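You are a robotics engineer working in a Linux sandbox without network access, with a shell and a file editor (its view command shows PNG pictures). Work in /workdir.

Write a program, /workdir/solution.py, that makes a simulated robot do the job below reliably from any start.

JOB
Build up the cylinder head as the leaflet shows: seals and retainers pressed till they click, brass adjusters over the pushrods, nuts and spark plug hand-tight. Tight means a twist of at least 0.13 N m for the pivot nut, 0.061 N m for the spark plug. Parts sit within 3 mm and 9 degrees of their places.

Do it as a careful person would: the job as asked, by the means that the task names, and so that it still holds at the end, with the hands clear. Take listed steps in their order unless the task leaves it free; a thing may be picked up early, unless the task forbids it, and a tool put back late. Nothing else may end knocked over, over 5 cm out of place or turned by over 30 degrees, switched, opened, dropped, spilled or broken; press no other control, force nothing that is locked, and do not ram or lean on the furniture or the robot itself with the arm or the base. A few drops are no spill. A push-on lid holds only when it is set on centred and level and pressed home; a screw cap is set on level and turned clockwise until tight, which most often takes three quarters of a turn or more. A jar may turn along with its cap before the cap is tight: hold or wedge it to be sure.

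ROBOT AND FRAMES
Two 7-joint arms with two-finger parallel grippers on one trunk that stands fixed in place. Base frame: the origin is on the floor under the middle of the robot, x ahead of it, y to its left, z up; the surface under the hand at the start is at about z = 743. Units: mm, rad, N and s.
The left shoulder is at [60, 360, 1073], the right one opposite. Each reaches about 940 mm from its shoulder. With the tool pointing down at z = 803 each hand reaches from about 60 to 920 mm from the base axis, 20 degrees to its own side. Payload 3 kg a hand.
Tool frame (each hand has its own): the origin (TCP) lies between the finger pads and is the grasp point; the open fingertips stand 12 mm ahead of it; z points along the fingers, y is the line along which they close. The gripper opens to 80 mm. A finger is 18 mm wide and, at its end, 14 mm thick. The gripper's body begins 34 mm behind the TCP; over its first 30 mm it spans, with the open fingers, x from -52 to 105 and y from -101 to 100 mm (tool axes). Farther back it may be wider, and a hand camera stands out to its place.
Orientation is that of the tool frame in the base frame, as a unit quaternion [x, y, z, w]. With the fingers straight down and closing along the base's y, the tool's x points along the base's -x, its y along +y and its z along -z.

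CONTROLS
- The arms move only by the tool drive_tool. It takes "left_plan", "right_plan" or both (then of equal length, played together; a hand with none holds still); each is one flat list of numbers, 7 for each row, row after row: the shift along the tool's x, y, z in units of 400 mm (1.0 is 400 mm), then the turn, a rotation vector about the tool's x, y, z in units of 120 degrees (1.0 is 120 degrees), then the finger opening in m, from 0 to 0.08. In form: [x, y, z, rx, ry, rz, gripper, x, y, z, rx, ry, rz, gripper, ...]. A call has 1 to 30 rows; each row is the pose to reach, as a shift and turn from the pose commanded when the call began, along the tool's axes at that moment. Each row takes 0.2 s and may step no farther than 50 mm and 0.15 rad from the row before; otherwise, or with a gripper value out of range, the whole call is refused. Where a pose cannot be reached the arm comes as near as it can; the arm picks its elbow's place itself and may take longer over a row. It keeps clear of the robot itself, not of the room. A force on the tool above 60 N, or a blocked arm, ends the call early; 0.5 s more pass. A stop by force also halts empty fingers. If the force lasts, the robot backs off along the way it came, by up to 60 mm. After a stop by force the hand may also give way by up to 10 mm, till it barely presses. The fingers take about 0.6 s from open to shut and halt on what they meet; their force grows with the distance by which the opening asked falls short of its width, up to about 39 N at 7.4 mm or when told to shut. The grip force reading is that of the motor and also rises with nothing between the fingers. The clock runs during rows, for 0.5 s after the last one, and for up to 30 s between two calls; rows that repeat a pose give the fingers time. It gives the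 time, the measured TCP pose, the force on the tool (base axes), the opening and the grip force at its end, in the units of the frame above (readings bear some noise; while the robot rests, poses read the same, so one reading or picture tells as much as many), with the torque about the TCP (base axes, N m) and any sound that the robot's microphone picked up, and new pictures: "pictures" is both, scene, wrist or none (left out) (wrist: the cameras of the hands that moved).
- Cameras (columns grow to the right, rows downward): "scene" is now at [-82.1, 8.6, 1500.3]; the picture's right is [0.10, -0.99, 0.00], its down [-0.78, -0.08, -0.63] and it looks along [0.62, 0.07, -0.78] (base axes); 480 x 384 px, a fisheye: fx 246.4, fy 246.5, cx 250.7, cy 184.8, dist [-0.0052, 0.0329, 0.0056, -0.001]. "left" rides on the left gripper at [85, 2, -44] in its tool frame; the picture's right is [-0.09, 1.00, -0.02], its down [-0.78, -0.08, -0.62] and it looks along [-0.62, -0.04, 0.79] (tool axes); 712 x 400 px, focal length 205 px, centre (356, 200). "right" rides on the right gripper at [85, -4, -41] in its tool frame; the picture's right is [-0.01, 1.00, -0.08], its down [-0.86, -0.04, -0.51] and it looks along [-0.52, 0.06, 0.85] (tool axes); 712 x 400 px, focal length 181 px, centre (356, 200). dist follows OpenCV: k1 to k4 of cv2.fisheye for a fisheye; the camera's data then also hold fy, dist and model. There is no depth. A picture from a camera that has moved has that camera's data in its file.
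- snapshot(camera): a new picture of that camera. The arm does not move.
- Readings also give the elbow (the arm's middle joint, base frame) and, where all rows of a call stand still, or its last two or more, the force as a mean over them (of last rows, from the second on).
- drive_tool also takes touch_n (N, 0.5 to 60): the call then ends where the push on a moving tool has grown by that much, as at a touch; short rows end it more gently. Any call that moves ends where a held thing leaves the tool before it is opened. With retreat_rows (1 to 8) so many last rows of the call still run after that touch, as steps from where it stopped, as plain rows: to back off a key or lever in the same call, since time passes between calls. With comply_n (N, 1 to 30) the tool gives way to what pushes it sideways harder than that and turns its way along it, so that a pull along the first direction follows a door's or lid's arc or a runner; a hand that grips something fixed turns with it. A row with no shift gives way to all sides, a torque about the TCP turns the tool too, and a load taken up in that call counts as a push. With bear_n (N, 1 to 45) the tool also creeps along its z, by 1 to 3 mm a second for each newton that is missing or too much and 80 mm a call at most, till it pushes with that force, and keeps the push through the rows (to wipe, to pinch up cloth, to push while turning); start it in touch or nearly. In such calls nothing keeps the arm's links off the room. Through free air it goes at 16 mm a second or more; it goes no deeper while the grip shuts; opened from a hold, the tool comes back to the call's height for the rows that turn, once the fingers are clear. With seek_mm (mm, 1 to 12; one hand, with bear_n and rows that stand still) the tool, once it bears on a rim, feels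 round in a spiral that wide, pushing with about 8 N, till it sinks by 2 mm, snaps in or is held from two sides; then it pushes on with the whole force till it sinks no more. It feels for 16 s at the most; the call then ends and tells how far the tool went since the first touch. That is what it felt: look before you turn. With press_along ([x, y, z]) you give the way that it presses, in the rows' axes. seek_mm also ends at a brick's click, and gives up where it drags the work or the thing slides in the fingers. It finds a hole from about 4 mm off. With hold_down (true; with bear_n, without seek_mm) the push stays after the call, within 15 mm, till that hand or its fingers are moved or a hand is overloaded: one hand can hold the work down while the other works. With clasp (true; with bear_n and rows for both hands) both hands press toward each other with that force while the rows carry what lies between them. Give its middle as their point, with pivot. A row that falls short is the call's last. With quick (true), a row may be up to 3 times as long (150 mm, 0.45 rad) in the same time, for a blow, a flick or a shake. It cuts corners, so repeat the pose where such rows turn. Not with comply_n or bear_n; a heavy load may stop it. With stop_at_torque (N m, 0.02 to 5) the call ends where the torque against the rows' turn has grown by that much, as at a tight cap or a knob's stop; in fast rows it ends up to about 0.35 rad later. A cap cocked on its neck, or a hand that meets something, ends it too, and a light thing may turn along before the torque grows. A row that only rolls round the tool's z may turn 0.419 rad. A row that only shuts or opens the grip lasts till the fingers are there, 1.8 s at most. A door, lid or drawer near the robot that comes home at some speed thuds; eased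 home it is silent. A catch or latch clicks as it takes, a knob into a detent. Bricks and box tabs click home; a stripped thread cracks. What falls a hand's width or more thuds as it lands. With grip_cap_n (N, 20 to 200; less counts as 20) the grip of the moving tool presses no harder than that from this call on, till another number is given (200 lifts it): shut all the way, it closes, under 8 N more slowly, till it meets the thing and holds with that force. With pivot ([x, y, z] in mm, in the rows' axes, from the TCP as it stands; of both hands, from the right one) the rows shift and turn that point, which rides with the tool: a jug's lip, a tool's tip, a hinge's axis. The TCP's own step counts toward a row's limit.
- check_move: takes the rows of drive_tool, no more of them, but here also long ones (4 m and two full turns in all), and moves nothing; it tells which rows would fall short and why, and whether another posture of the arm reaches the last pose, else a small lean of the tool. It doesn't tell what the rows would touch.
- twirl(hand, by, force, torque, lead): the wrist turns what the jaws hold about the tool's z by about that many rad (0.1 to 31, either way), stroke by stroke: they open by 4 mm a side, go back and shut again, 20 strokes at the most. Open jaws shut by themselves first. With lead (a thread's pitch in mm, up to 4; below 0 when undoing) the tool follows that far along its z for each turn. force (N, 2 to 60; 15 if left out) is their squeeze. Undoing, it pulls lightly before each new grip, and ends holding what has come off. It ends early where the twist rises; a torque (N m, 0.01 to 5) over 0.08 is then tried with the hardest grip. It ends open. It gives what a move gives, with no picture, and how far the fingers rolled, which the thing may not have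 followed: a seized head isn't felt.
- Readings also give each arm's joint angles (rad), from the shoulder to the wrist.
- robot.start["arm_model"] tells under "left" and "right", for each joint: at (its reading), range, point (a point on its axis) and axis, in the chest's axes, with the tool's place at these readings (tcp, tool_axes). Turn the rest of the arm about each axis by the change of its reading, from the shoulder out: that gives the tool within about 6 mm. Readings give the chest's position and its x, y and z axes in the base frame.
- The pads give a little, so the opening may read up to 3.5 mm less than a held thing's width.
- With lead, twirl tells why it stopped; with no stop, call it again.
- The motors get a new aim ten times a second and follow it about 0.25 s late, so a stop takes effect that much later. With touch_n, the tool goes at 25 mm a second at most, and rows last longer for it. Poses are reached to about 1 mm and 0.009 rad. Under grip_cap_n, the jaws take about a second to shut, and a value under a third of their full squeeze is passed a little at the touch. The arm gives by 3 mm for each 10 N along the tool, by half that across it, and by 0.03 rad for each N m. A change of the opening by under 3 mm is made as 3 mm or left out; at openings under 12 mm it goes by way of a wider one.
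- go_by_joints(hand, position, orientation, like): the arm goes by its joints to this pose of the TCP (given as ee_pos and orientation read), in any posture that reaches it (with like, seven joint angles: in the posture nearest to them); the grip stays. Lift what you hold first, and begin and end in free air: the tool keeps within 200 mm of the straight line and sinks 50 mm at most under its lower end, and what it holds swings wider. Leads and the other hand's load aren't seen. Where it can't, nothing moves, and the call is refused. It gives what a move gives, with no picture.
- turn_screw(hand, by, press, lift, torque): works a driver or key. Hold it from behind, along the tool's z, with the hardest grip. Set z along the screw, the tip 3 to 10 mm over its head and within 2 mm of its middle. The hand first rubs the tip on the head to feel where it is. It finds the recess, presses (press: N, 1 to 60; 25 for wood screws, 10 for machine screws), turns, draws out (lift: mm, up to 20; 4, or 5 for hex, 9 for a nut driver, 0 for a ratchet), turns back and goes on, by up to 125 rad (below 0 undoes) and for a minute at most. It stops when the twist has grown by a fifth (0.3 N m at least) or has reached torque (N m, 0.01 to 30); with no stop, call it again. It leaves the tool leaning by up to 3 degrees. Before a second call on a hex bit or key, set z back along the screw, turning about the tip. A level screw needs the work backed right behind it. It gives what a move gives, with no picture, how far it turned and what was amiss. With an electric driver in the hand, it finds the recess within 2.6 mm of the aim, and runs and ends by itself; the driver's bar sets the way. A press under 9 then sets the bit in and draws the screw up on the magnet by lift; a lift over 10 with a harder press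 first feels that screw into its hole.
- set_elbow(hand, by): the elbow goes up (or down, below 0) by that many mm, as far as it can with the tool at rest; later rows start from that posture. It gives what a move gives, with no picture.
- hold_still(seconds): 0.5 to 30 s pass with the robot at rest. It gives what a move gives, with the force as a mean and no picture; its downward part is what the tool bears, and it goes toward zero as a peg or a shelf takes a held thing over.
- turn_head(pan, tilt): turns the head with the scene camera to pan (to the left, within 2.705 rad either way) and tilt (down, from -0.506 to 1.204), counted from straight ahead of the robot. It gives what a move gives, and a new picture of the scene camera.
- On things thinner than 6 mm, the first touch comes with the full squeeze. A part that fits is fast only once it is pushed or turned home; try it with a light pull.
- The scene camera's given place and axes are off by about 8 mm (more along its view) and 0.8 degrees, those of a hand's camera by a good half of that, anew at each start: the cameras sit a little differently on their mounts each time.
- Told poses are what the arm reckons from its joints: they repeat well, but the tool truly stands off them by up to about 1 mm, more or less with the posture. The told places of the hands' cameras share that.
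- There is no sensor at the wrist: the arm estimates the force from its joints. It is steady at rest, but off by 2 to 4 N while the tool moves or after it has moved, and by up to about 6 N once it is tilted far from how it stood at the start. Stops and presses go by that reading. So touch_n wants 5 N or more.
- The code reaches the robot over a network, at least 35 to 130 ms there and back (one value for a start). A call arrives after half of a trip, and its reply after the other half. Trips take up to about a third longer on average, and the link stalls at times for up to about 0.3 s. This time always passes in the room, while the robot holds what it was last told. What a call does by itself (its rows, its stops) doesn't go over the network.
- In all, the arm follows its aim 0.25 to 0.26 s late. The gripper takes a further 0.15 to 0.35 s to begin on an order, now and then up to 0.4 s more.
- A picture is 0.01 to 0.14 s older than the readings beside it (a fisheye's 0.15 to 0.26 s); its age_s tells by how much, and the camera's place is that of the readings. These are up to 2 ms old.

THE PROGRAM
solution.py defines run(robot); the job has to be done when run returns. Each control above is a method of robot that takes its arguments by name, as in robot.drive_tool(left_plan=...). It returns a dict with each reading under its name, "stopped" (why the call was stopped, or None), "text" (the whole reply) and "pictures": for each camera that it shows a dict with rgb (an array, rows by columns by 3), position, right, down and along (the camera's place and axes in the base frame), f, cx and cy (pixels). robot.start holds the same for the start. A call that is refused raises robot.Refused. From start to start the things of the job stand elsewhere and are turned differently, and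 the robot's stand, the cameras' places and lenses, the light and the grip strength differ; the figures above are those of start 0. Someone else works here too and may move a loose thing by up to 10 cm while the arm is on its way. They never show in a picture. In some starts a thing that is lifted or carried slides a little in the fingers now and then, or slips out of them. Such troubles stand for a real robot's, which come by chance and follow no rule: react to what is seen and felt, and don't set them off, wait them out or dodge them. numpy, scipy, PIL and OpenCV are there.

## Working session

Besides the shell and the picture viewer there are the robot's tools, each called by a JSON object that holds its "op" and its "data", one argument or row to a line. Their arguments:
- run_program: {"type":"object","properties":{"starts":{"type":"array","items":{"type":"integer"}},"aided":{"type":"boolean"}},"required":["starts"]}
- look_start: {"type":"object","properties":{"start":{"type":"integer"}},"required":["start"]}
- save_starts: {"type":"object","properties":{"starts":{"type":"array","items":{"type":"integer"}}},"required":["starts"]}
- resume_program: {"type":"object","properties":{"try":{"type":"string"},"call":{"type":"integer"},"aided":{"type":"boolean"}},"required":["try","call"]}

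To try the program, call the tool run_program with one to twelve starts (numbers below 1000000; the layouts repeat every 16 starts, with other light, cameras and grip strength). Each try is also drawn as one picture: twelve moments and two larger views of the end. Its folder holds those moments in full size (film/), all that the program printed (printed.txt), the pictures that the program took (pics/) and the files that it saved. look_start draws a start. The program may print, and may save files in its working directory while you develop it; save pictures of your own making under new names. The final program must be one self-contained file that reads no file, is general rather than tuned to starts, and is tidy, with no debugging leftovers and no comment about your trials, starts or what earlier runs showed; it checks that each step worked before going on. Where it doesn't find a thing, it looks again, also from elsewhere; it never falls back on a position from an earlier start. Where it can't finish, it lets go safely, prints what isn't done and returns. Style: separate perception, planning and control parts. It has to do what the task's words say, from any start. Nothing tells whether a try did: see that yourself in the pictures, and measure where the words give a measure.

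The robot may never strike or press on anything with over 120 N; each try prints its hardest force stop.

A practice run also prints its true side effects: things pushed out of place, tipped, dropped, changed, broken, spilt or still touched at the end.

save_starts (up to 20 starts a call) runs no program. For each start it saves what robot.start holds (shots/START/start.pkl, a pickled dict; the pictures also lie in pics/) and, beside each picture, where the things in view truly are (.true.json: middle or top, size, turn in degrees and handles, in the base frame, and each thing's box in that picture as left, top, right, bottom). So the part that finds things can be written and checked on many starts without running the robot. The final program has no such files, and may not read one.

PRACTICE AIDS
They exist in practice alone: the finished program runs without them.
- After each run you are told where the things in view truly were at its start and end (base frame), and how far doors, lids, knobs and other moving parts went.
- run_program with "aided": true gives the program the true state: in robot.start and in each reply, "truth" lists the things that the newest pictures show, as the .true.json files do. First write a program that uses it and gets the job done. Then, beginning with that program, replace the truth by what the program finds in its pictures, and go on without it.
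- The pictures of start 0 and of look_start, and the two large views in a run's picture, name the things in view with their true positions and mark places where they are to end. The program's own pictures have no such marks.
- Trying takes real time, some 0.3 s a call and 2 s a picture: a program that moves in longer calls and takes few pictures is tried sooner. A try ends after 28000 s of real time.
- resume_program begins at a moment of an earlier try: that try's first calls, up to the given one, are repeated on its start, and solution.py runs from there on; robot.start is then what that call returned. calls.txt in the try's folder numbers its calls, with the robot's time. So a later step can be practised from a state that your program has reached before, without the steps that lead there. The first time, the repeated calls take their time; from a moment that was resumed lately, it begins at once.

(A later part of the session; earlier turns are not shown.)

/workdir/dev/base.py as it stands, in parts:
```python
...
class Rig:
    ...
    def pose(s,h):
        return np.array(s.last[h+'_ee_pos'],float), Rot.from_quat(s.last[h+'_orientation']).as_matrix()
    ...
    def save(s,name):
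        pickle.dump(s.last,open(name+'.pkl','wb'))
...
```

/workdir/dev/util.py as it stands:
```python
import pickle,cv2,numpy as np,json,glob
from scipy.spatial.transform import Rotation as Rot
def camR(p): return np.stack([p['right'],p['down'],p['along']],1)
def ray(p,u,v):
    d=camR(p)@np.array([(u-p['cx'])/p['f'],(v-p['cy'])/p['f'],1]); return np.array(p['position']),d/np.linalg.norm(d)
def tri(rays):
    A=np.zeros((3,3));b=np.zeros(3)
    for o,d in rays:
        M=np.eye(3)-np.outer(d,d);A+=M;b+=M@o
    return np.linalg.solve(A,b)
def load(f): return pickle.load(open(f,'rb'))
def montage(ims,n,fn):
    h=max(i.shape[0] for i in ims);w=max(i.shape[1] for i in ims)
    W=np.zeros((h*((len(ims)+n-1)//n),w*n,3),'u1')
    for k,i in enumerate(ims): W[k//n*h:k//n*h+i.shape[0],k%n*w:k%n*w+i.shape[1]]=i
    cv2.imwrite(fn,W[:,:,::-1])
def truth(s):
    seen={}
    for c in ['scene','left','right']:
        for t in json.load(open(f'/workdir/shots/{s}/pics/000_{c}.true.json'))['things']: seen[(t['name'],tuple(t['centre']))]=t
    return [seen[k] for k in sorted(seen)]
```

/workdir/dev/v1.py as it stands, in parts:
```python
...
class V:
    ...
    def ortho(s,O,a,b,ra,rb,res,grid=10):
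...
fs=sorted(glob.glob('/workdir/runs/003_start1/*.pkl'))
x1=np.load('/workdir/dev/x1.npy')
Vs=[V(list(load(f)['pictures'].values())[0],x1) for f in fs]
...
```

View /workdir/v/a.png

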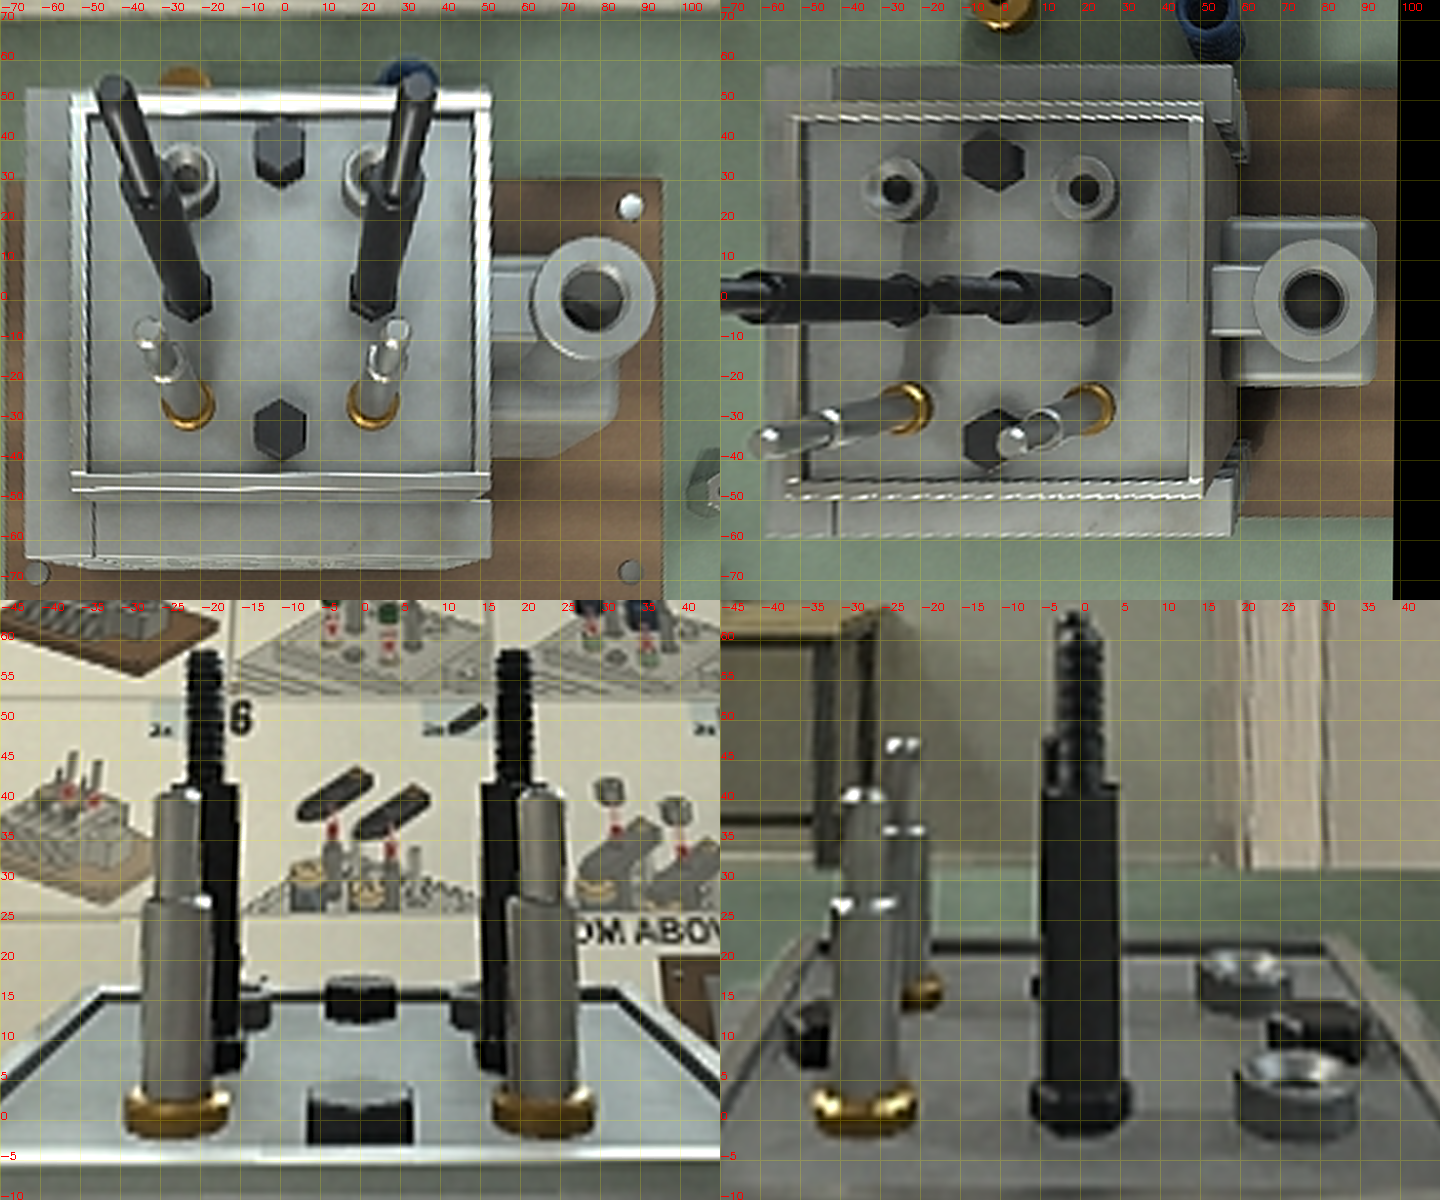

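```bash
mkdir -p /workdir/src; cd /workdir/src; cat > a_geometry.py <<'E'
import itertools
from dataclasses import dataclass, field

import cv2
import numpy as np
from scipy import ndimage
from scipy.spatial.transform import Rotation

# ======================================================================================
# Geometry
# ======================================================================================

X, Y, Z = np.eye(3)
DOWN = np.diag([-1.0, 1.0, -1.0])
HANDS = ("left", "right")
rad = np.radians
norm = np.linalg.norm


def turn(vector):
    return cv2.Rodrigues(np.asarray(vector, float))[0]


def turn_vector(matrix):
    return Rotation.from_matrix(matrix).as_rotvec()


def unit(v):
    return v / (norm(v, axis=-1, keepdims=True) + 1e-12)


def wrap(angle, period=2 * np.pi):
    return (angle + period / 2) % period - period / 2


def heading(v):
    return np.arctan2(v[1], v[0])


class Pose:
    """A rigid placement: position p and axes R (as columns)."""

    def __init__(self, p=(0, 0, 0), R=None):
        self.p = np.array(p, float)
        self.R = np.eye(3) if R is None else R

    def __matmul__(self, other):
        return Pose(self.p + self.R @ other.p, self.R @ other.R)

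    def inverse(self):
        return Pose(-self.R.T @ self.p, self.R.T)

    def apply(self, points):
        return np.asarray(points) @ self.R.T + self.p

    def local(self, points):
        return (np.asarray(points) - self.p) @ self.R

    def shifted(self, by):
        return Pose(self.p + by, self.R)

    def turned(self, vector):
        return Pose(self.p, turn(vector) @ self.R)

    def at_height(self, z):
        return Pose([self.p[0], self.p[1], z], self.R)

    def toward(self, other, share):
        spin = turn_vector(other.R @ self.R.T)
        return Pose(self.p + share * (other.p - self.p), turn(share * spin) @ self.R)


class Solid:
    """An upright convex piece of a model between the heights z0 and z1.

    edges names what shows in pictures: t(op rim), b(ottom rim), s(ides).
    """

    SKIN = 0.25

    def __init__(self, z0, z1, edges, paint):
        self.z0, self.z1, self.edges, self.paint = z0, z1, edges, paint

    def entry(self, origin, rays, skin=0.0):
        """Ray parameter at which each ray enters the solid shrunk by skin; inf if never."""
        dz = np.where(abs(rays[:, 2]) < 1e-9, 1e-9, rays[:, 2])
        a, b = (self.z0 + skin - origin[2]) / dz, (self.z1 - skin - origin[2]) / dz
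        near, far = self.span(origin[:2], rays[:, :2], skin)
        near = np.maximum(near, np.minimum(a, b))
        far = np.minimum(far, np.maximum(a, b))
        return np.where((near < far) & (far > 0), near, np.inf)

    def distance(self, points):
        side = self.side_distance(points[:, :2])
        cap = np.maximum(self.z0 - points[:, 2], points[:, 2] - self.z1)
        outside = np.hypot(np.maximum(side, 0), np.maximum(cap, 0))
        return outside + np.minimum(np.maximum(side, cap), 0)

    def uprights(self, corners, step):
        count = max(1, int((self.z1 - self.z0) / step))
        z = self.z0 + (self.z1 - self.z0) * (np.arange(count) + 0.5) / count
        points = np.array([[x, y, h] for x, y in corners for h in z])
        return points, np.tile(Z, (len(points), 1))


class Round(Solid):
    """A cylinder; rings are radii of further circles on its top, such as a bore."""

    def __init__(self, r, z0, z1, at=(0, 0), rings=(), edges="tbs", paint="metal"):
        super().__init__(z0, z1, edges, paint)
        self.r, self.at, self.rings = r, np.array(at, float), rings

    def span(self, origin, rays, skin):
        o = origin - self.at
        a = (rays * rays).sum(1) + 1e-12
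        b = rays @ o
        root = np.sqrt(np.maximum(b * b - a * (o @ o - (self.r - skin) ** 2), 0))
        return (-b - root) / a, (-b + root) / a

    def side_distance(self, xy):
        return norm(xy - self.at, axis=1) - self.r

    def lines(self, eye, step):
        circles = [(r, self.z1) for r in self.rings]
        circles += [(self.r, z) for e, z in (("t", self.z1), ("b", self.z0)) if e in self.edges]
        for r, z in circles:
            count = 4 * max(3, int(1.6 * r / step))
            a = np.arange(count) * 2 * np.pi / count
            cos, sin = np.cos(a), np.sin(a)
            yield np.c_[self.at + r * np.c_[cos, sin], 0 * a + z], np.c_[-sin, cos, 0 * a]
        away = eye[:2] - self.at
        if "s" in self.edges and norm(away) > 2 * self.r:
            a = heading(away) + np.array([-1, 1]) * np.arccos(self.r / norm(away))
            yield self.uprights(self.at + self.r * np.c_[np.cos(a), np.sin(a)], step)


class Prism(Solid):
    """A prism over a convex outline that runs counter-clockwise."""

    def __init__(self, corners, z0, z1, edges="tbs", paint="metal"):
        super().__init__(z0, z1, edges, paint)
        self.corners = np.array(corners, float)
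        self.sides = np.roll(self.corners, -1, 0) - self.corners
        self.normals = unit(self.sides[:, ::-1] * [1, -1])
        self.offsets = (self.normals * self.corners).sum(1)

    def span(self, origin, rays, skin):
        rate = rays @ self.normals.T
        rate = np.where(abs(rate) < 1e-9, 1e-9, rate)
        t = (self.offsets - skin - self.normals @ origin) / rate
        return np.where(rate < 0, t, -np.inf).max(1), np.where(rate > 0, t, np.inf).min(1)

    def side_distance(self, xy):
        return (xy @ self.normals.T - self.offsets).max(1)

    def lines(self, eye, step):
        for e, z in (("t", self.z1), ("b", self.z0)):
            for corner, side in zip(self.corners, self.sides) if e in self.edges else ():
                count = min(24, max(1, int(norm(side) / step)))
                xy = corner + np.outer((np.arange(count) + 0.75) / (count + 0.5), side)
                yield np.c_[xy, np.full(count, z)], np.tile([*unit(side), 0], (count, 1))
        facing = self.normals @ eye[:2] > self.offsets
        if "s" in self.edges and facing.any():
            yield self.uprights(self.corners[facing != np.roll(facing, 1)], step)


def box(x0, x1, y0, y1, z0, z1, **look):
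    (x0, x1), (y0, y1) = sorted((x0, x1)), sorted((y0, y1))
    return Prism([(x0, y0), (x1, y0), (x1, y1), (x0, y1)], z0, z1, **look)


def hexagon(flats, z0, z1, at=(0, 0), **look):
    """A hexagonal prism with corners on the x axis and flats facing along y."""
    a = np.arange(6) * np.pi / 3
    return Prism(np.c_[np.cos(a), np.sin(a)] * flats / np.sqrt(3) + at, z0, z1, **look)


@dataclass
class Body:
    """Solids, scaled and placed."""

    solids: list
    pose: Pose
    scale: float = 1.0

    def place(self, points):
        return self.pose.apply(np.asarray(points) * self.scale)

    def local(self, points):
        return self.pose.local(points) / self.scale

    def entries(self, eye, points, skin=0.0):
        """Per solid, the share of the way from eye to each point at which it is met."""
        origin = self.local(eye)
        rays = self.local(points) - origin
        return np.array([s.entry(origin, rays, skin) for s in self.solids])

    def hides(self, eye, points, skin=Solid.SKIN):
        return (self.entries(eye, points, skin) < 1).any(0)

    def distance(self, points):
        local = self.local(points)
        return np.min([s.distance(local) for s in self.solids], 0) * self.scale

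    def outline(self, eye, step):
        """Model points and tangents on the edges that the body shows to an eye."""
        lines = [line for s in self.solids for line in s.lines(self.local(eye), step)]
        points, tangents = (np.concatenate(part) for part in zip(*lines))
        shown = ~self.hides(eye, self.place(points))
        return points[shown], tangents[shown]


E
cat > c_fit.py <<'E'
# ======================================================================================
# Perception: cameras and edge fitting
# ======================================================================================


class View:
    """A hand camera's picture. fix is the shared, estimated error of the camera's mount."""

    def __init__(self, hand, picture, mount, fix, opening):
        self.hand, self.fix, self.opening = hand, fix, opening
        self.told = told_camera(picture)
        self.tool = self.told @ mount.inverse()
        self.f = picture["f"]
        self.centre = np.array([picture["cx"], picture["cy"]]) - 0.5
        self.rgb = np.ascontiguousarray(picture["rgb"])
        self.size = np.array(self.rgb.shape[1::-1])
        self.tone = cv2.GaussianBlur(np.sqrt(self.rgb.astype(np.float32) + 10), (0, 0), 0.6)

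    def camera(self, fix=None):
        fix = self.fix if fix is None else fix
        return self.told @ Pose(fix[:3], turn(fix[3:]))

    def project(self, points, fix=None):
        q = self.camera(fix).local(points)
        return q[..., :2] / np.maximum(q[..., 2:], 1.0) * self.f + self.centre

    def rays(self, pixels):
        flat = (np.asarray(pixels, float) - self.centre) / self.f
        return np.concatenate([flat, np.ones_like(flat[..., :1])], -1) @ self.camera().R.T

    def on_level(self, pixels, z):
        eye, rays = self.camera().p, self.rays(pixels)
        return eye + rays * (z - eye[2]) / np.minimum(rays[..., 2:], -1e-3)

    def sees(self, points, others=(), border=4):
        """Which points lie in the picture, hidden neither by the hand nor by other bodies."""
        pixels, eye = self.project(points), self.camera().p
        seen = ((pixels > border) & (pixels < self.size - 1 - border)).all(1)
        for body in [Body(hand_screen(self.opening), self.tool), *others]:
            seen &= ~body.hides(eye, points, -0.7)
        return seen


def told_camera(picture):
    axes = np.stack([picture["right"], picture["down"], picture["along"]], 1)
    return Pose(picture["position"], Rotation.from_matrix(axes).as_matrix())


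def sample(image, pixels):
    """Bilinear values of an image at an array of pixel positions."""
    flat = pixels.reshape(-1, 2).astype(np.float32)
    padded = np.resize(flat, (len(flat) // 512 + 1, 512, 2))
    values = cv2.remap(image, padded, None, cv2.INTER_LINEAR, borderMode=cv2.BORDER_REPLICATE)
    values = values.reshape(-1, *image.shape[2:])[:len(flat)]
    return values.reshape(*pixels.shape[:-1], *image.shape[2:])


class Trace:
    """The edges of one body in one view, with the picture's contrast across each."""

    PITCH = 0.25
    CLEAR_EDGE = 0.45

    def __init__(self, view, body, reach, others=()):
        self.view = view
        eye = view.camera().p
        step = 2.0 * norm(eye - body.pose.p) / view.f
        points, tangents = body.outline(eye, max(step, 0.9))
        world = body.place(points)
        seen = view.sees(world, others) if others is not None else np.ones(len(world), bool)
        self.points, self.shown = points[seen], seen.mean()
        self.pixels = view.project(world[seen])
        along = unit(view.project(body.place(self.points + 0.1 * tangents[seen])) - self.pixels)
        self.normals = along[:, ::-1] * [1, -1]
        self.offsets = np.arange(-reach - 1.5, reach + 1.51, self.PITCH)
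        self.contrast = self.peaks = np.zeros((0, len(self.offsets)))
        if seen.any():
            self.measure(along)

    def measure(self, along):
        across = self.pixels[:, None] + self.offsets[:, None] * self.normals[:, None]
        profile = sum(sample(self.view.tone, across + k * along[:, None]) for k in (-0.7, 0, 0.7))
        slope = ndimage.gaussian_filter1d(profile / 3, 0.5 / self.PITCH, 1, order=1, mode="nearest")
        slope = norm(slope, axis=2) / self.PITCH
        before, after = np.roll(slope, 1, 1), np.roll(slope, -1, 1)
        crest = (slope > before) & (slope >= after)
        crest[:, :4] = crest[:, -4:] = False
        bend = np.minimum(before + after - 2 * slope, -1e-6)
        self.peaks = self.offsets + self.PITCH * np.clip((before - after) / (2 * bend), -1, 1)
        self.contrast = slope * crest

    def shift(self, body, fix=None):
        moved = self.view.project(body.place(self.points), fix) - self.pixels
        return (moved * self.normals).sum(1)

    def match(self, shift, spread):
        """Miss and weight of the likeliest picture edge for each model point."""
        near = np.exp(-0.5 * ((self.peaks - shift[:, None]) / spread) ** 2)
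        best = np.arange(len(shift)), (self.contrast * near).argmax(1)
        power = self.contrast[best] ** 2
        return self.peaks[best] - shift, near[best] * power / (power + self.CLEAR_EDGE ** 2)


@dataclass
class Fit:
    values: np.ndarray
    sigma: np.ndarray
    support: list
    shown: list


def fit_edges(arrange, prior, reaches=(4, 2), start=None):
    """Find the values with which model edges fall on picture edges.

    arrange(values) lists (view, body, camera fix or None, screening bodies); prior gives
    each value's expected size; reaches are the search widths, in pixels, of the rounds.
    """
    prior = np.asarray(prior, float)
    values = np.zeros(len(prior)) if start is None else np.array(start, float)
    for reach in reaches:
        traces = [Trace(view, body, reach, others) for view, body, _, others in arrange(values)]

        def shifts(v):
            return np.concatenate([t.shift(b, fix) for t, (_, b, fix, _) in zip(traces, arrange(v))])

        base = shifts(values)
        slopes = np.stack([shifts(values + 1e-3 * d) - base for d in np.diag(prior)], 1) * 1e3
        cuts = np.cumsum([len(t.points) for t in traces])[:-1]
        step = np.zeros(len(prior))
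        for spread in np.geomspace(0.7 * reach, max(0.6, 0.2 * reach), 8):
            parts = np.split(base + slopes @ step, cuts)
            matches = [t.match(part, spread) for t, part in zip(traces, parts)]
            miss, weight = (np.concatenate(m) for m in zip(*matches))
            weighted = slopes.T * weight / spread ** 2
            stiffness = weighted @ slopes + np.eye(len(prior))
            step += np.linalg.solve(stiffness, weighted @ miss - values / prior - step)
        values = values + step * prior
    sigma = np.sqrt(np.diag(np.linalg.inv(stiffness))) * prior
    support = [w.mean() if len(w) else 0.0 for _, w in matches]
    return Fit(values, sigma, support, [t.shown for t in traces])


E
cd ../dev; cat > lib.py <<'E'
import glob,pickle,json,os,sys,time
for _f in sorted(glob.glob('/workdir/src/*.py')): exec(compile(open(_f).read(),_f,'exec'))
from util import load,montage,truth
np.set_printoptions(suppress=True,linewidth=170,precision=3)
def overlay(view,bodies,zoom=4,others=(),pad=12,size=None):
    T=[Trace(view,b,2,others) for b in bodies]
    px=np.concatenate([t.pixels for t in T])
    if not len(px): px=view.project(bodies[0].pose.p[None])
    lo=np.clip(px.min(0)-pad,0,view.size-10).astype(int);hi=np.clip(px.max(0)+pad,lo+8,view.size).astype(int)
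    if size: zoom=size/max(hi-lo)
    im=cv2.resize(view.rgb[lo[1]:hi[1],lo[0]:hi[0]],None,fx=zoom,fy=zoom,interpolation=cv2.INTER_CUBIC)
    for t in T:
        m,w=t.match(np.zeros(len(t.pixels)),0.6)
        for p,ww in zip(t.pixels,w):
            q=((p-lo+.5)*zoom-.5)
            cv2.circle(im,(int(q[0]*16),int(q[1]*16)),14,(0,255,255) if ww>.4 else (255,0,0),-1,cv2.LINE_AA,4)
    return np.ascontiguousarray(im[::-1,::-1])
def mkview(r,h,fix,mount=None):
    tool=Pose(r[h+'_ee_pos'],Rotation.from_quat(r[h+'_orientation']).as_matrix())
    if mount is None: mount=tool.inverse()@told_camera(r['pictures'][h])
    return View(h,r['pictures'][h],mount,fix,r[h+'_opening'])
def meanmount(rs,h):
    ms=[Pose(r[h+'_ee_pos'],Rotation.from_quat(r[h+'_orientation']).as_matrix()).inverse()@told_camera(r['pictures'][h]) for r in rs]
    return Pose(np.mean([m.p for m in ms],0),Rotation.from_matrix([m.R for m in ms]).mean().as_matrix())
E
cat > ../src/b_models.py <<'E'
def hand_screen(opening):
    h=opening/2
    return [box(-32,32,-101,101,-100,-34)]+[s for k in(-1,1) for s in (box(-9,9,k*h,k*(h+14),-7,12),box(-11,11,k*(h+9),k*(h+27),-35,-6))]
E
cat > dims.py <<'E'
from lib import *
fs=sorted(glob.glob('/workdir/runs/003_start1/*.pkl'))[:31]
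rs=[load(f) for f in fs]; mount=meanmount(rs,'right'); fix=np.load('x1.npy')
Vs=[mkview(r,'right',fix,mount) for r in rs]
D0=dict(vy=22.2,vx=-26.1,px=26.1,bx=33,bf=12.6,bz=4.2,cr=6.3,cz=3,v1r=4.2,v1z=26,v2r=2.8,v2z=39.7,sf=10.7,sfz=3.4,s1r=4.7,s1z=40.5,s2r=2.8,s2z=61,pr=7.5,pz=4.8,ph=3.6,phz=3,gy=-75.5,gr=14.5,gz=1,gh=7.8,gz0=-14,
 dx=47,dy=50,dz=2,fx=64,fy0=-50,fy1=66,fz=-14,wx=75,wy0=-128,wy1=85,wz=-66,wz0=-83,kx=22,ky=-97,sx=64.5,sy0=-117,sy1=74,sr=4.3)
def model(d):
    class D: pass
    D.__dict__; d=type('D',(),d)
    S=[]
    for k in(-1,1):
        a=(d.vx,k*d.vy);b=(0,k*d.vy);c=(d.px,k*d.vy)
        S+=[Round(d.cr,0,d.cz,a),Round(d.v1r,d.cz,d.v1z,a,edges='s'),Round(d.v2r,d.v1z,d.v2z,a,edges='ts'),
            hexagon(d.sf,0,d.sfz,b),Round(d.s1r,d.sfz,d.s1z,b,edges='ts'),Round(d.s2r,d.s1z,d.s2z,b,edges='ts'),
            Round(d.pr,0,d.pz,c),hexagon(d.bf,0,d.bz,(k*d.bx,0))]
        S+=[Round(d.sr,d.wz,d.wz+.6,(k*d.sx,y),edges='t') for y in(d.sy0,d.sy1)]
    S+=[Round(d.gr,d.gz0,d.gz,(0,d.gy),rings=(d.gh,)),box(-d.dx,d.dx,-d.dy,d.dy,d.wz,0,edges=''),box(-d.fx,d.fx,d.fy0,d.fy1,d.wz+8,d.fz,edges='t'),box(-d.wx,d.wx,d.wy0,d.wy1,d.wz0,d.wz),box(-d.kx,d.kx,d.ky,-50,d.wz,d.gz0,edges='tb')]
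    return S
if __name__=='__main__':
    keys=list(D0)
    def body(v): return Body(model(dict(zip(keys,np.array(list(D0.values()))+v[10:]))),Pose(np.array([496.4,25.9,820.5])+v[:3],turn(Z*(rad(2.5)+v[3]))),1.033)
    # parametric fit: re-sample the model for each parameter
    prior=np.r_[2,2,2,.02,[2]*3,[.004]*3,[2.5]*len(keys)]
    v=np.zeros(len(prior)); f0=fix.copy()
    def pts(b,eye,step):
        L=[l for s in b.solids for l in s.lines(b.local(eye),step)]; return np.concatenate([l[0] for l in L])
    for reach in(8,5,3,2,2,1.5):
        fix[:]=f0+v[4:10]; b=body(v); T=[];J=[]
        bs=[body(v+1e-5*d) for d in np.diag(prior)]
        for w in Vs[:15]:
            t=Trace(w,b,reach); eye=w.camera().p; step=max(2.0*norm(eye-b.pose.p)/w.f,.9)
            P=pts(b,eye,step); idx=[np.argmin(norm(P-p,axis=1)) for p in t.points]
            J.append(np.stack([((w.project(bb.place(pts(bb,eye,step)[idx]),fix+1e-5*d[4:10])-t.pixels)*t.normals).sum(1)*1e5 for bb,d in zip(bs,np.diag(prior))],1));T.append(t)
        st=np.zeros(len(prior));JJ=np.concatenate(J)
        for sp in np.geomspace(.7*reach,max(.6,.2*reach),10):
            m,wt=(np.concatenate(a) for a in zip(*[t.match(j@st,sp) for t,j in zip(T,J)]))
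            A=JJ.T*wt/sp**2; st+=np.linalg.solve(A@JJ+np.eye(len(st)),A@m-v/prior-st)
        v+=st*prior; print(reach,wt.mean(),np.sqrt((wt*m*m).sum()/wt.sum()))
    fix[:]=f0+v[4:10]; b=body(v); np.save('x1b.npy',fix)
    print(b.pose.p,np.degrees(heading(b.pose.R[:,0])),fix*[1,1,1,1e3,1e3,1e3]); print({k:round(float(D0[k]+x),2) for k,x in zip(keys,v[10:])})
    montage([overlay(Vs[k],[b],size=760) for k in(3,6,12,14)],2,'../v/a.png')
E
time python3 dims.py
```

```text
8 0.7810725568683735 0.6760734745671767
5 0.7389146817102645 0.49610306024204326
3 0.6446727050309493 0.3628947652742131
2 0.640433066228513 0.3582162745777026
2 0.6410110045619292 0.35728404988999646
1.5 0.642920685180122 0.3529607629894885
[496.654  25.632 820.223] 2.508346954607625 [ 0.556 -3.373  4.722  3.895  4.179  0.975]
{'vy': 21.97, 'vx': -25.92, 'px': 25.97, 'bx': 32.95, 'bf': 12.39, 'bz': 0.06, 'cr': 6.34, 'cz': -0.09, 'v1r': 4.11, 'v1z': 26.0, 'v2r': 2.69, 'v2z': 38.58, 'sf': 10.99, 'sfz': 0.21, 's1r': 4.72, 's1z': 39.7, 's2r': 2.88, 's2z': 57.54, 'pr': 3.44, 'pz': 3.19, 'ph': 3.6, 'phz': 3.0, 'gy': -75.95, 'gr': 14.76, 'gz': -1.05, 'gh': 7.34, 'gz0': -22.56, 'dx': 47.0, 'dy': 50.0, 'dz': 2.0, 'fx': 62.27, 'fy0': -47.36, 'fy1': 67.96, 'fz': -13.97, 'wx': 74.92, 'wy0': -130.58, 'wy1': 83.89, 'wz': -64.72, 'wz0': -80.84, 'kx': 22.96, 'ky': -93.48, 'sx': 63.49, 'sy0': -119.32, 'sy1': 79.78, 'sr': 3.83}
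real	0m20.866s
user	0m21.738s
sys	0m0.252s
```

View /workdir/v/a.png

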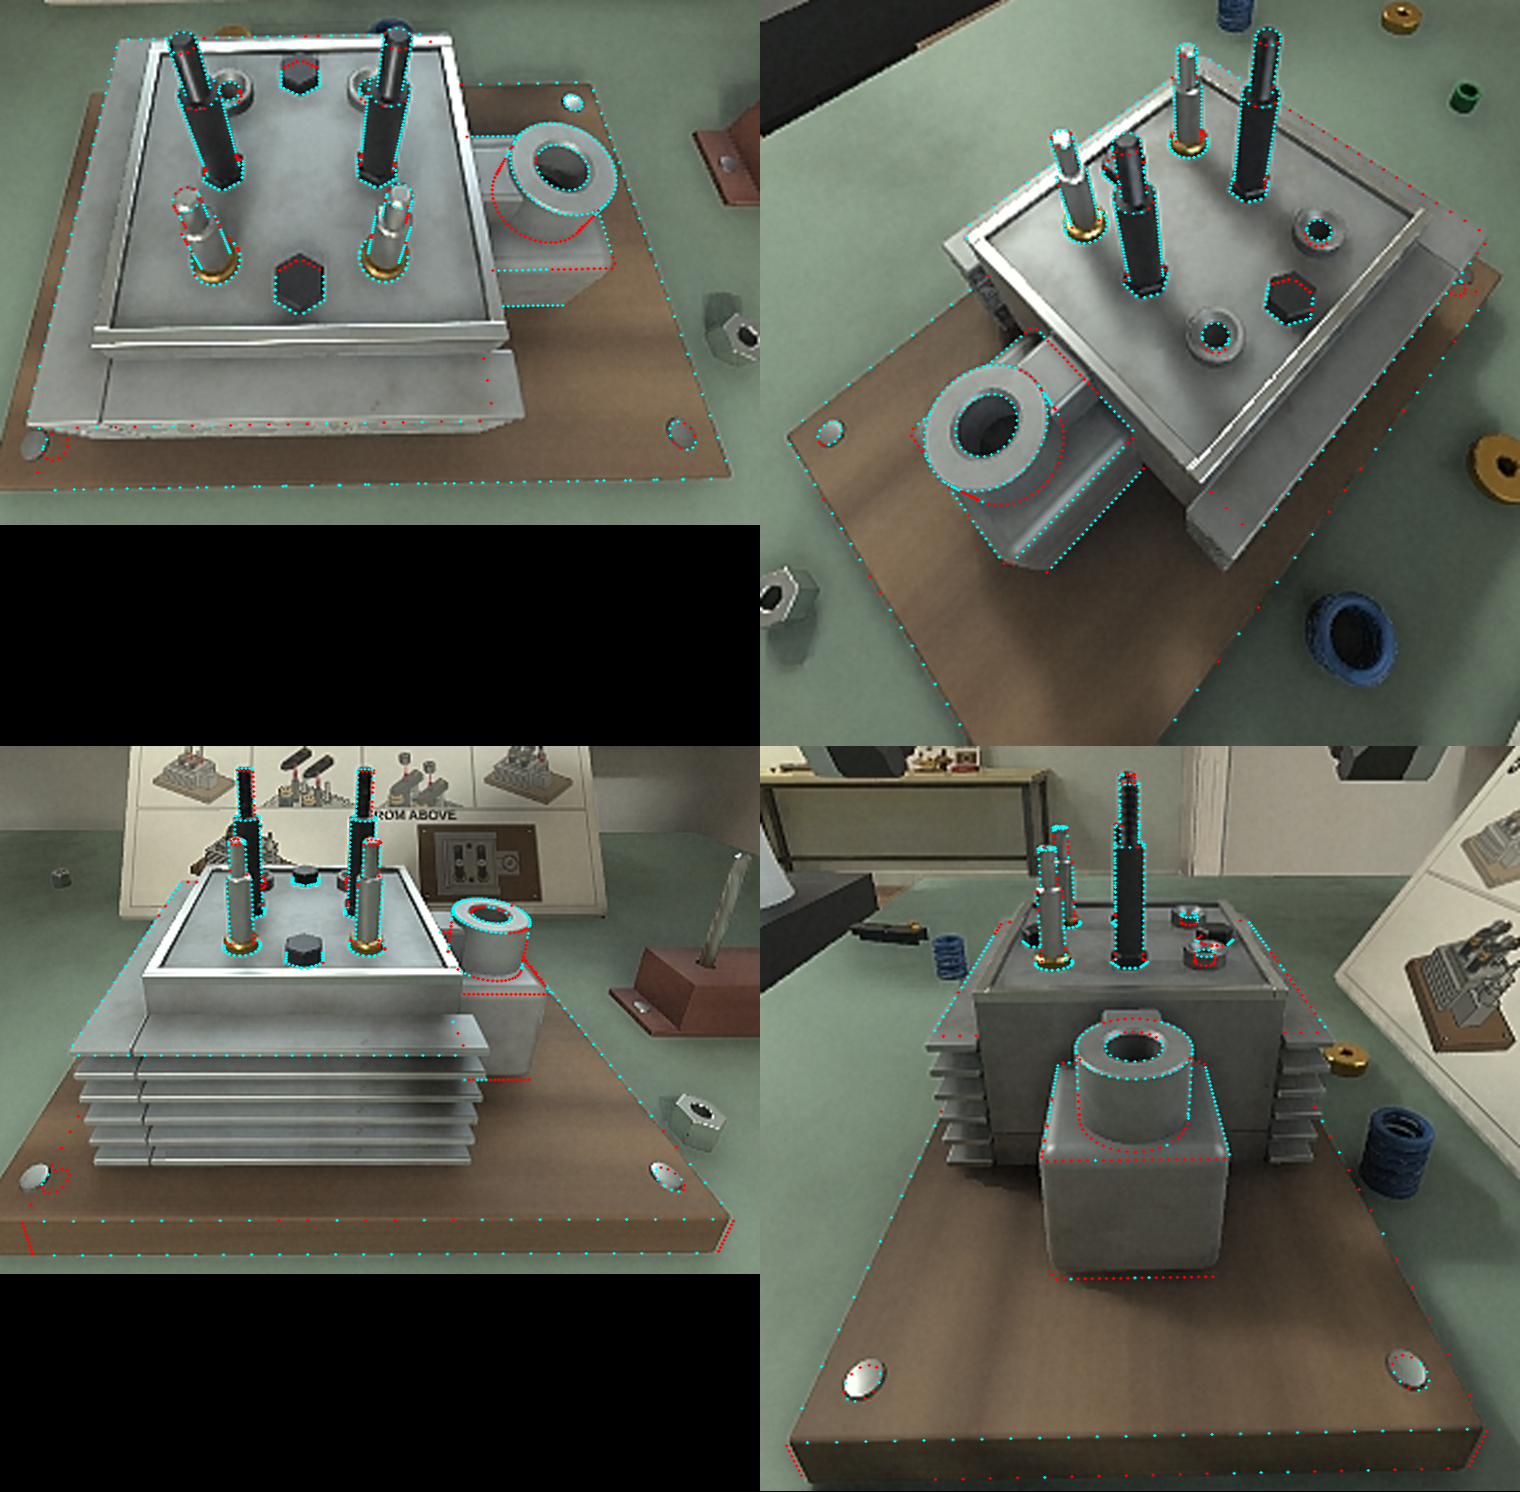

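```bash
cd /workdir/dev; python3 - <<'E'
import re
s=open('dims.py').read()
s=s.replace("def model(d):","D0.update(vy=22,vx=-26,px=26,gy=-76,gz=-.5,gz0=-19,gr=14.7,gh=7.5,fx=62,fy0=-52,fy1=68,wy0=-130.5,wy1=96,wz=-64.7,wz0=-82,kx=23,ky=-95,sx=63.5,sy0=-119.3,sy1=85,sr=4,s2z=60,v2z=39.3)\ndef model(d):")
s=s.replace("for reach in(8,5,3,2,2,1.5)","for reach in(2,2,1.5,1.5,1.2)").replace("Round(d.pr,0,d.pz,c),","Round(d.pr,0,d.pz,c,rings=(d.ph,)),").replace("ph=3.6","ph=5.5").replace("1.033)","1.032)")
s=s.replace("for k in(3,6,12,14)","for k in(5,13)")
open('dims.py','w').write(s)
E
python3 dims.py; python3 - <<'E'
from v1 import *
x=np.load('x1b.npy')
import lib
rs=[load(f) for f in fs[:31]]; m=lib.meanmount(rs,'right'); c=m@lib.Pose(x[:3],lib.turn(x[3:]))
print(m.p,c.p)
ims=[]
for k,h in((27,40),(28,20),(29,7.5),(30,0)):
    v=V(rs[k]['pictures']['right'],x); v.o=c.p; v.R=c.R
    ims.append(v.ortho(np.array([8.75,0,0]),np.array([0,-1,0]),np.array([0,0,-1]),(-75,75),(-16,20 if k!=29 else 40),0.1,5))
cv2.imwrite('../v/b.png',np.vstack([ims[0],ims[2]])[:,:,::-1])
E
```

```text
2 0.652226314207902 0.34873755554321856
2 0.6621609478756757 0.3473960004148086
1.5 0.66520608468523 0.34129570915503304
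1.5 0.6651318620164075 0.34117832409614696
1.2 0.665378274741108 0.34055735790781233
[496.691  25.623 820.951] 2.4974552720612824 [ 0.557 -2.948  3.791  2.401  4.107  1.169]
{'vy': 22.01, 'vx': -25.97, 'px': 26.11, 'bx': 33.02, 'bf': 11.95, 'bz': 5.29, 'cr': 6.25, 'cz': 2.79, 'v1r': 4.14, 'v1z': 26.0, 'v2r': 2.7, 'v2z': 39.0, 'sf': 10.72, 'sfz': 0.24, 's1r': 4.73, 's1z': 39.99, 's2r': 2.88, 's2z': 57.95, 'pr': 7.44, 'pz': 5.53, 'ph': 5.45, 'phz': 3.0, 'gy': -76.02, 'gr': 14.78, 'gz': -0.76, 'gh': 7.38, 'gz0': -20.92, 'dx': 47.0, 'dy': 50.0, 'dz': 2.0, 'fx': 62.22, 'fy0': -50.62, 'fy1': 67.87, 'fz': -13.2, 'wx': 74.82, 'wy0': -130.41, 'wy1': 98.21, 'wz': -63.92, 'wz0': -81.81, 'kx': 22.95, 'ky': -93.38, 'sx': 63.14, 'sy0': -119.23, 'sy1': 86.93, 'sr': 3.84}
[ 93.209  -5.196 -51.656] [ 93.48   -4.606 -46.866]
```

View /workdir/v/a.png

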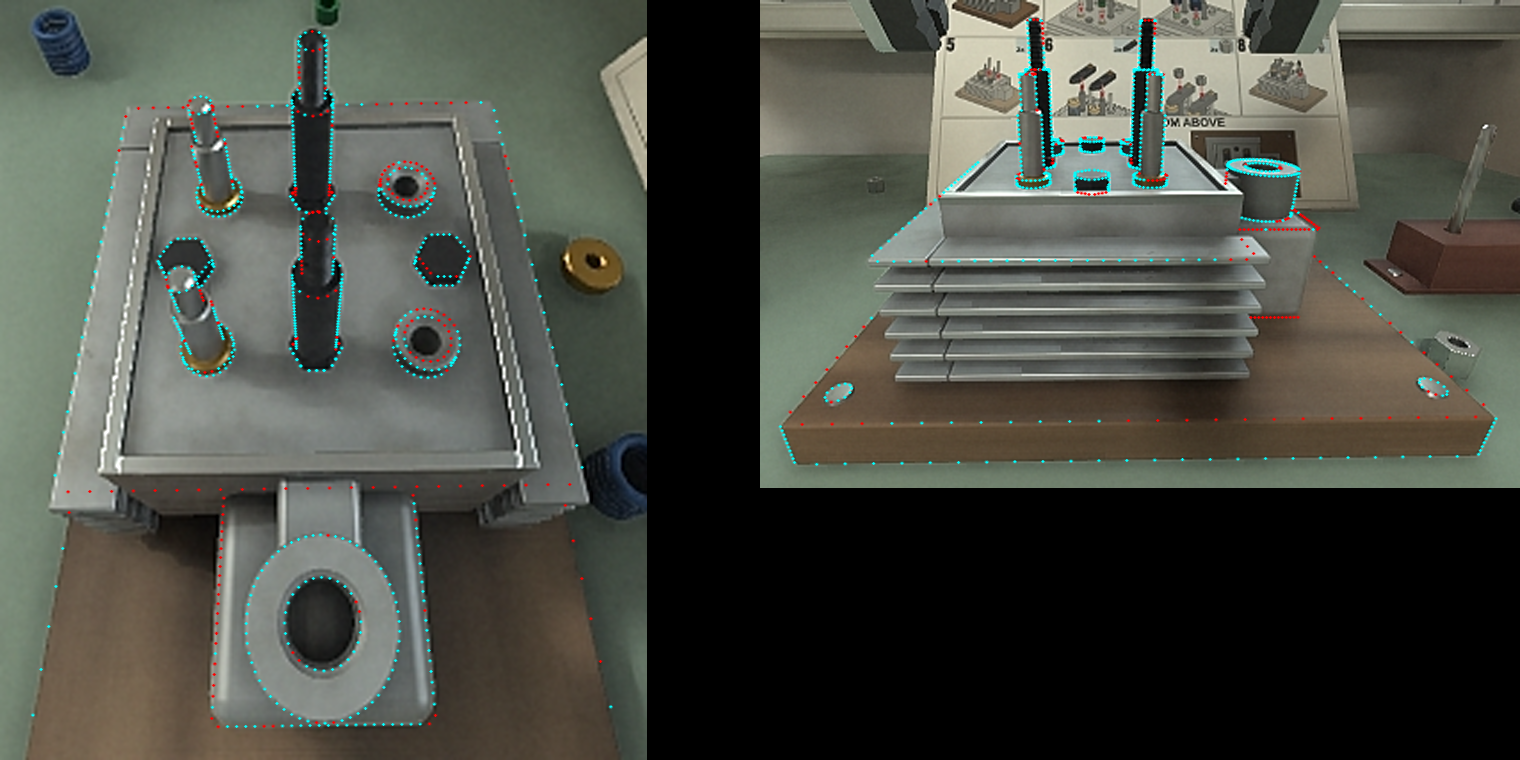

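View /workdir/v/b.png

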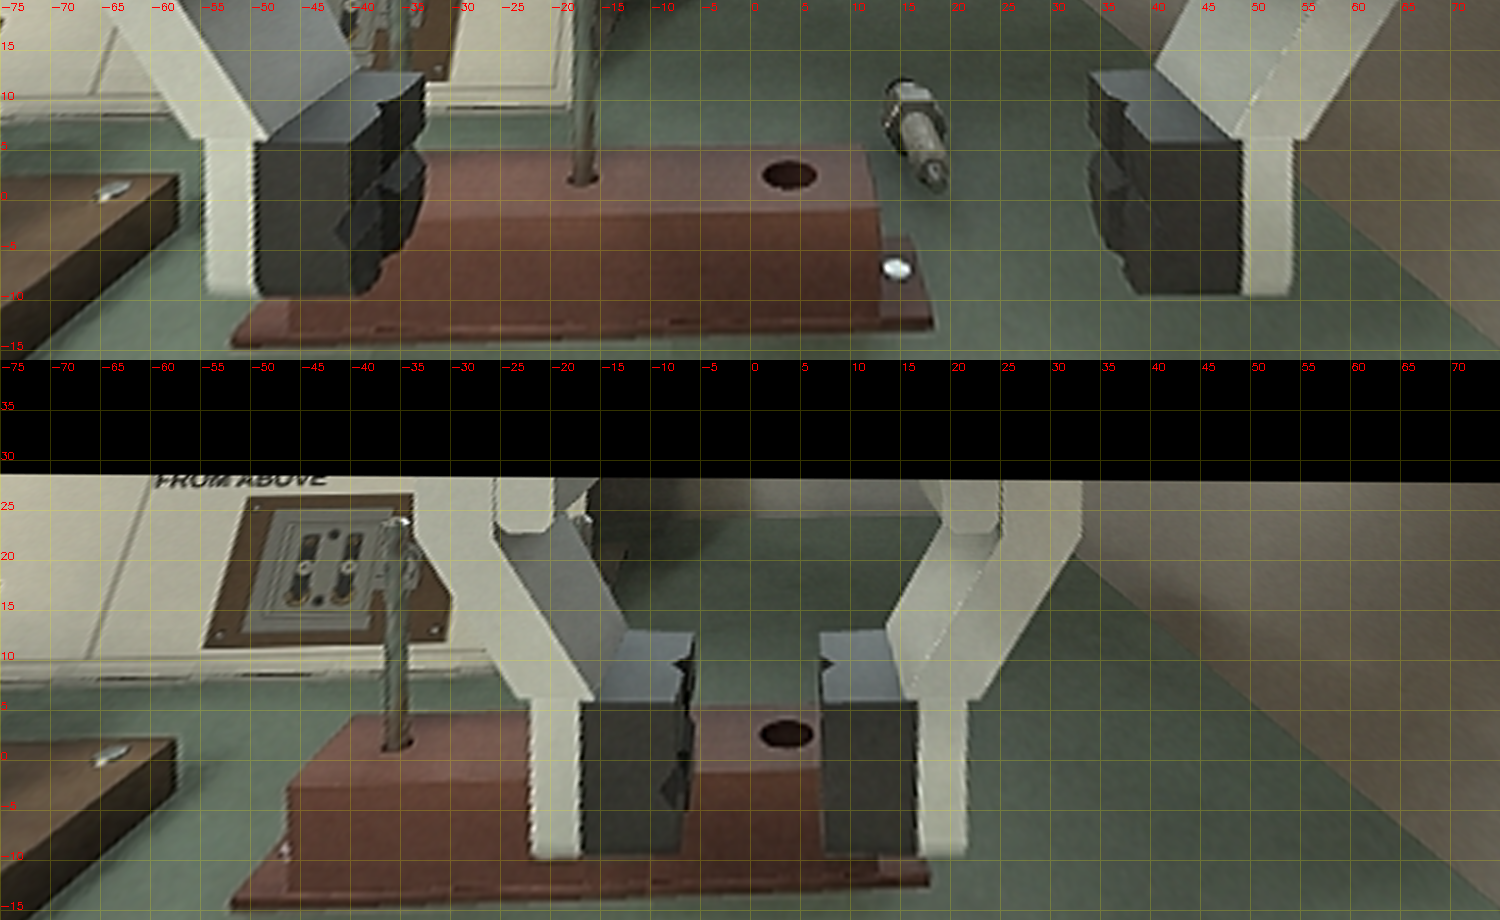

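```bash
cd /workdir/dev; sed -i 's#/workdir/dev/x1.npy#/workdir/dev/x1b.npy#' v1.py; python3 - <<'E'
from v1 import *
z=np.array([0,0,1.])
def ax(a): a=np.radians(a); return np.array([np.cos(a),np.sin(a),0]),np.array([-np.sin(a),np.cos(a),0])
br=lambda i,k:np.clip(i*k,0,255).astype('u1')
ims=[]
u,v=ax(3); ims.append(br(Vs[20].ortho(np.array([623,-350,746.5]),u,v,(-42,42),(-18,18),0.11,5),1.6))
u,v=ax(-81); ims.append(br(Vs[23].ortho(np.array([320,-147,747.5]),u,v,(-42,42),(-18,18),0.11,5),1.3))
ims.append(br(Vs[25].ortho(np.array([320,-147,735.7])-8.2*v,u,z,(-42,42),(-8,28),0.11,5),1.3))
u,v=ax(-90)
ims.append(np.hstack([br(Vs[15].ortho(np.array([471,-244,747]),u,v,(-14,14),(-18,18),0.11,5),1.5),br(Vs[26].ortho(np.array([469,-137,749]),u,v,(-14,14),(-18,18),0.11,5),1.3),br(Vs[6].ortho(np.array([610,70,744.3]),u,v,(-14,14),(-18,18),0.11,5),1.3)]))
u,v=ax(-87.5)
ims.append(Vs[15].ortho(np.array([549,-244,767]),u,v,(-90,120),(-45,45),0.275,10))
ims.append(Vs[25].ortho(np.array([549,-244,735.7])-16*v,u,z,(-90,120),(-15,75),0.275,10))
montage(ims,2,'../v/a.png')
E
```

```text
(no output)
```

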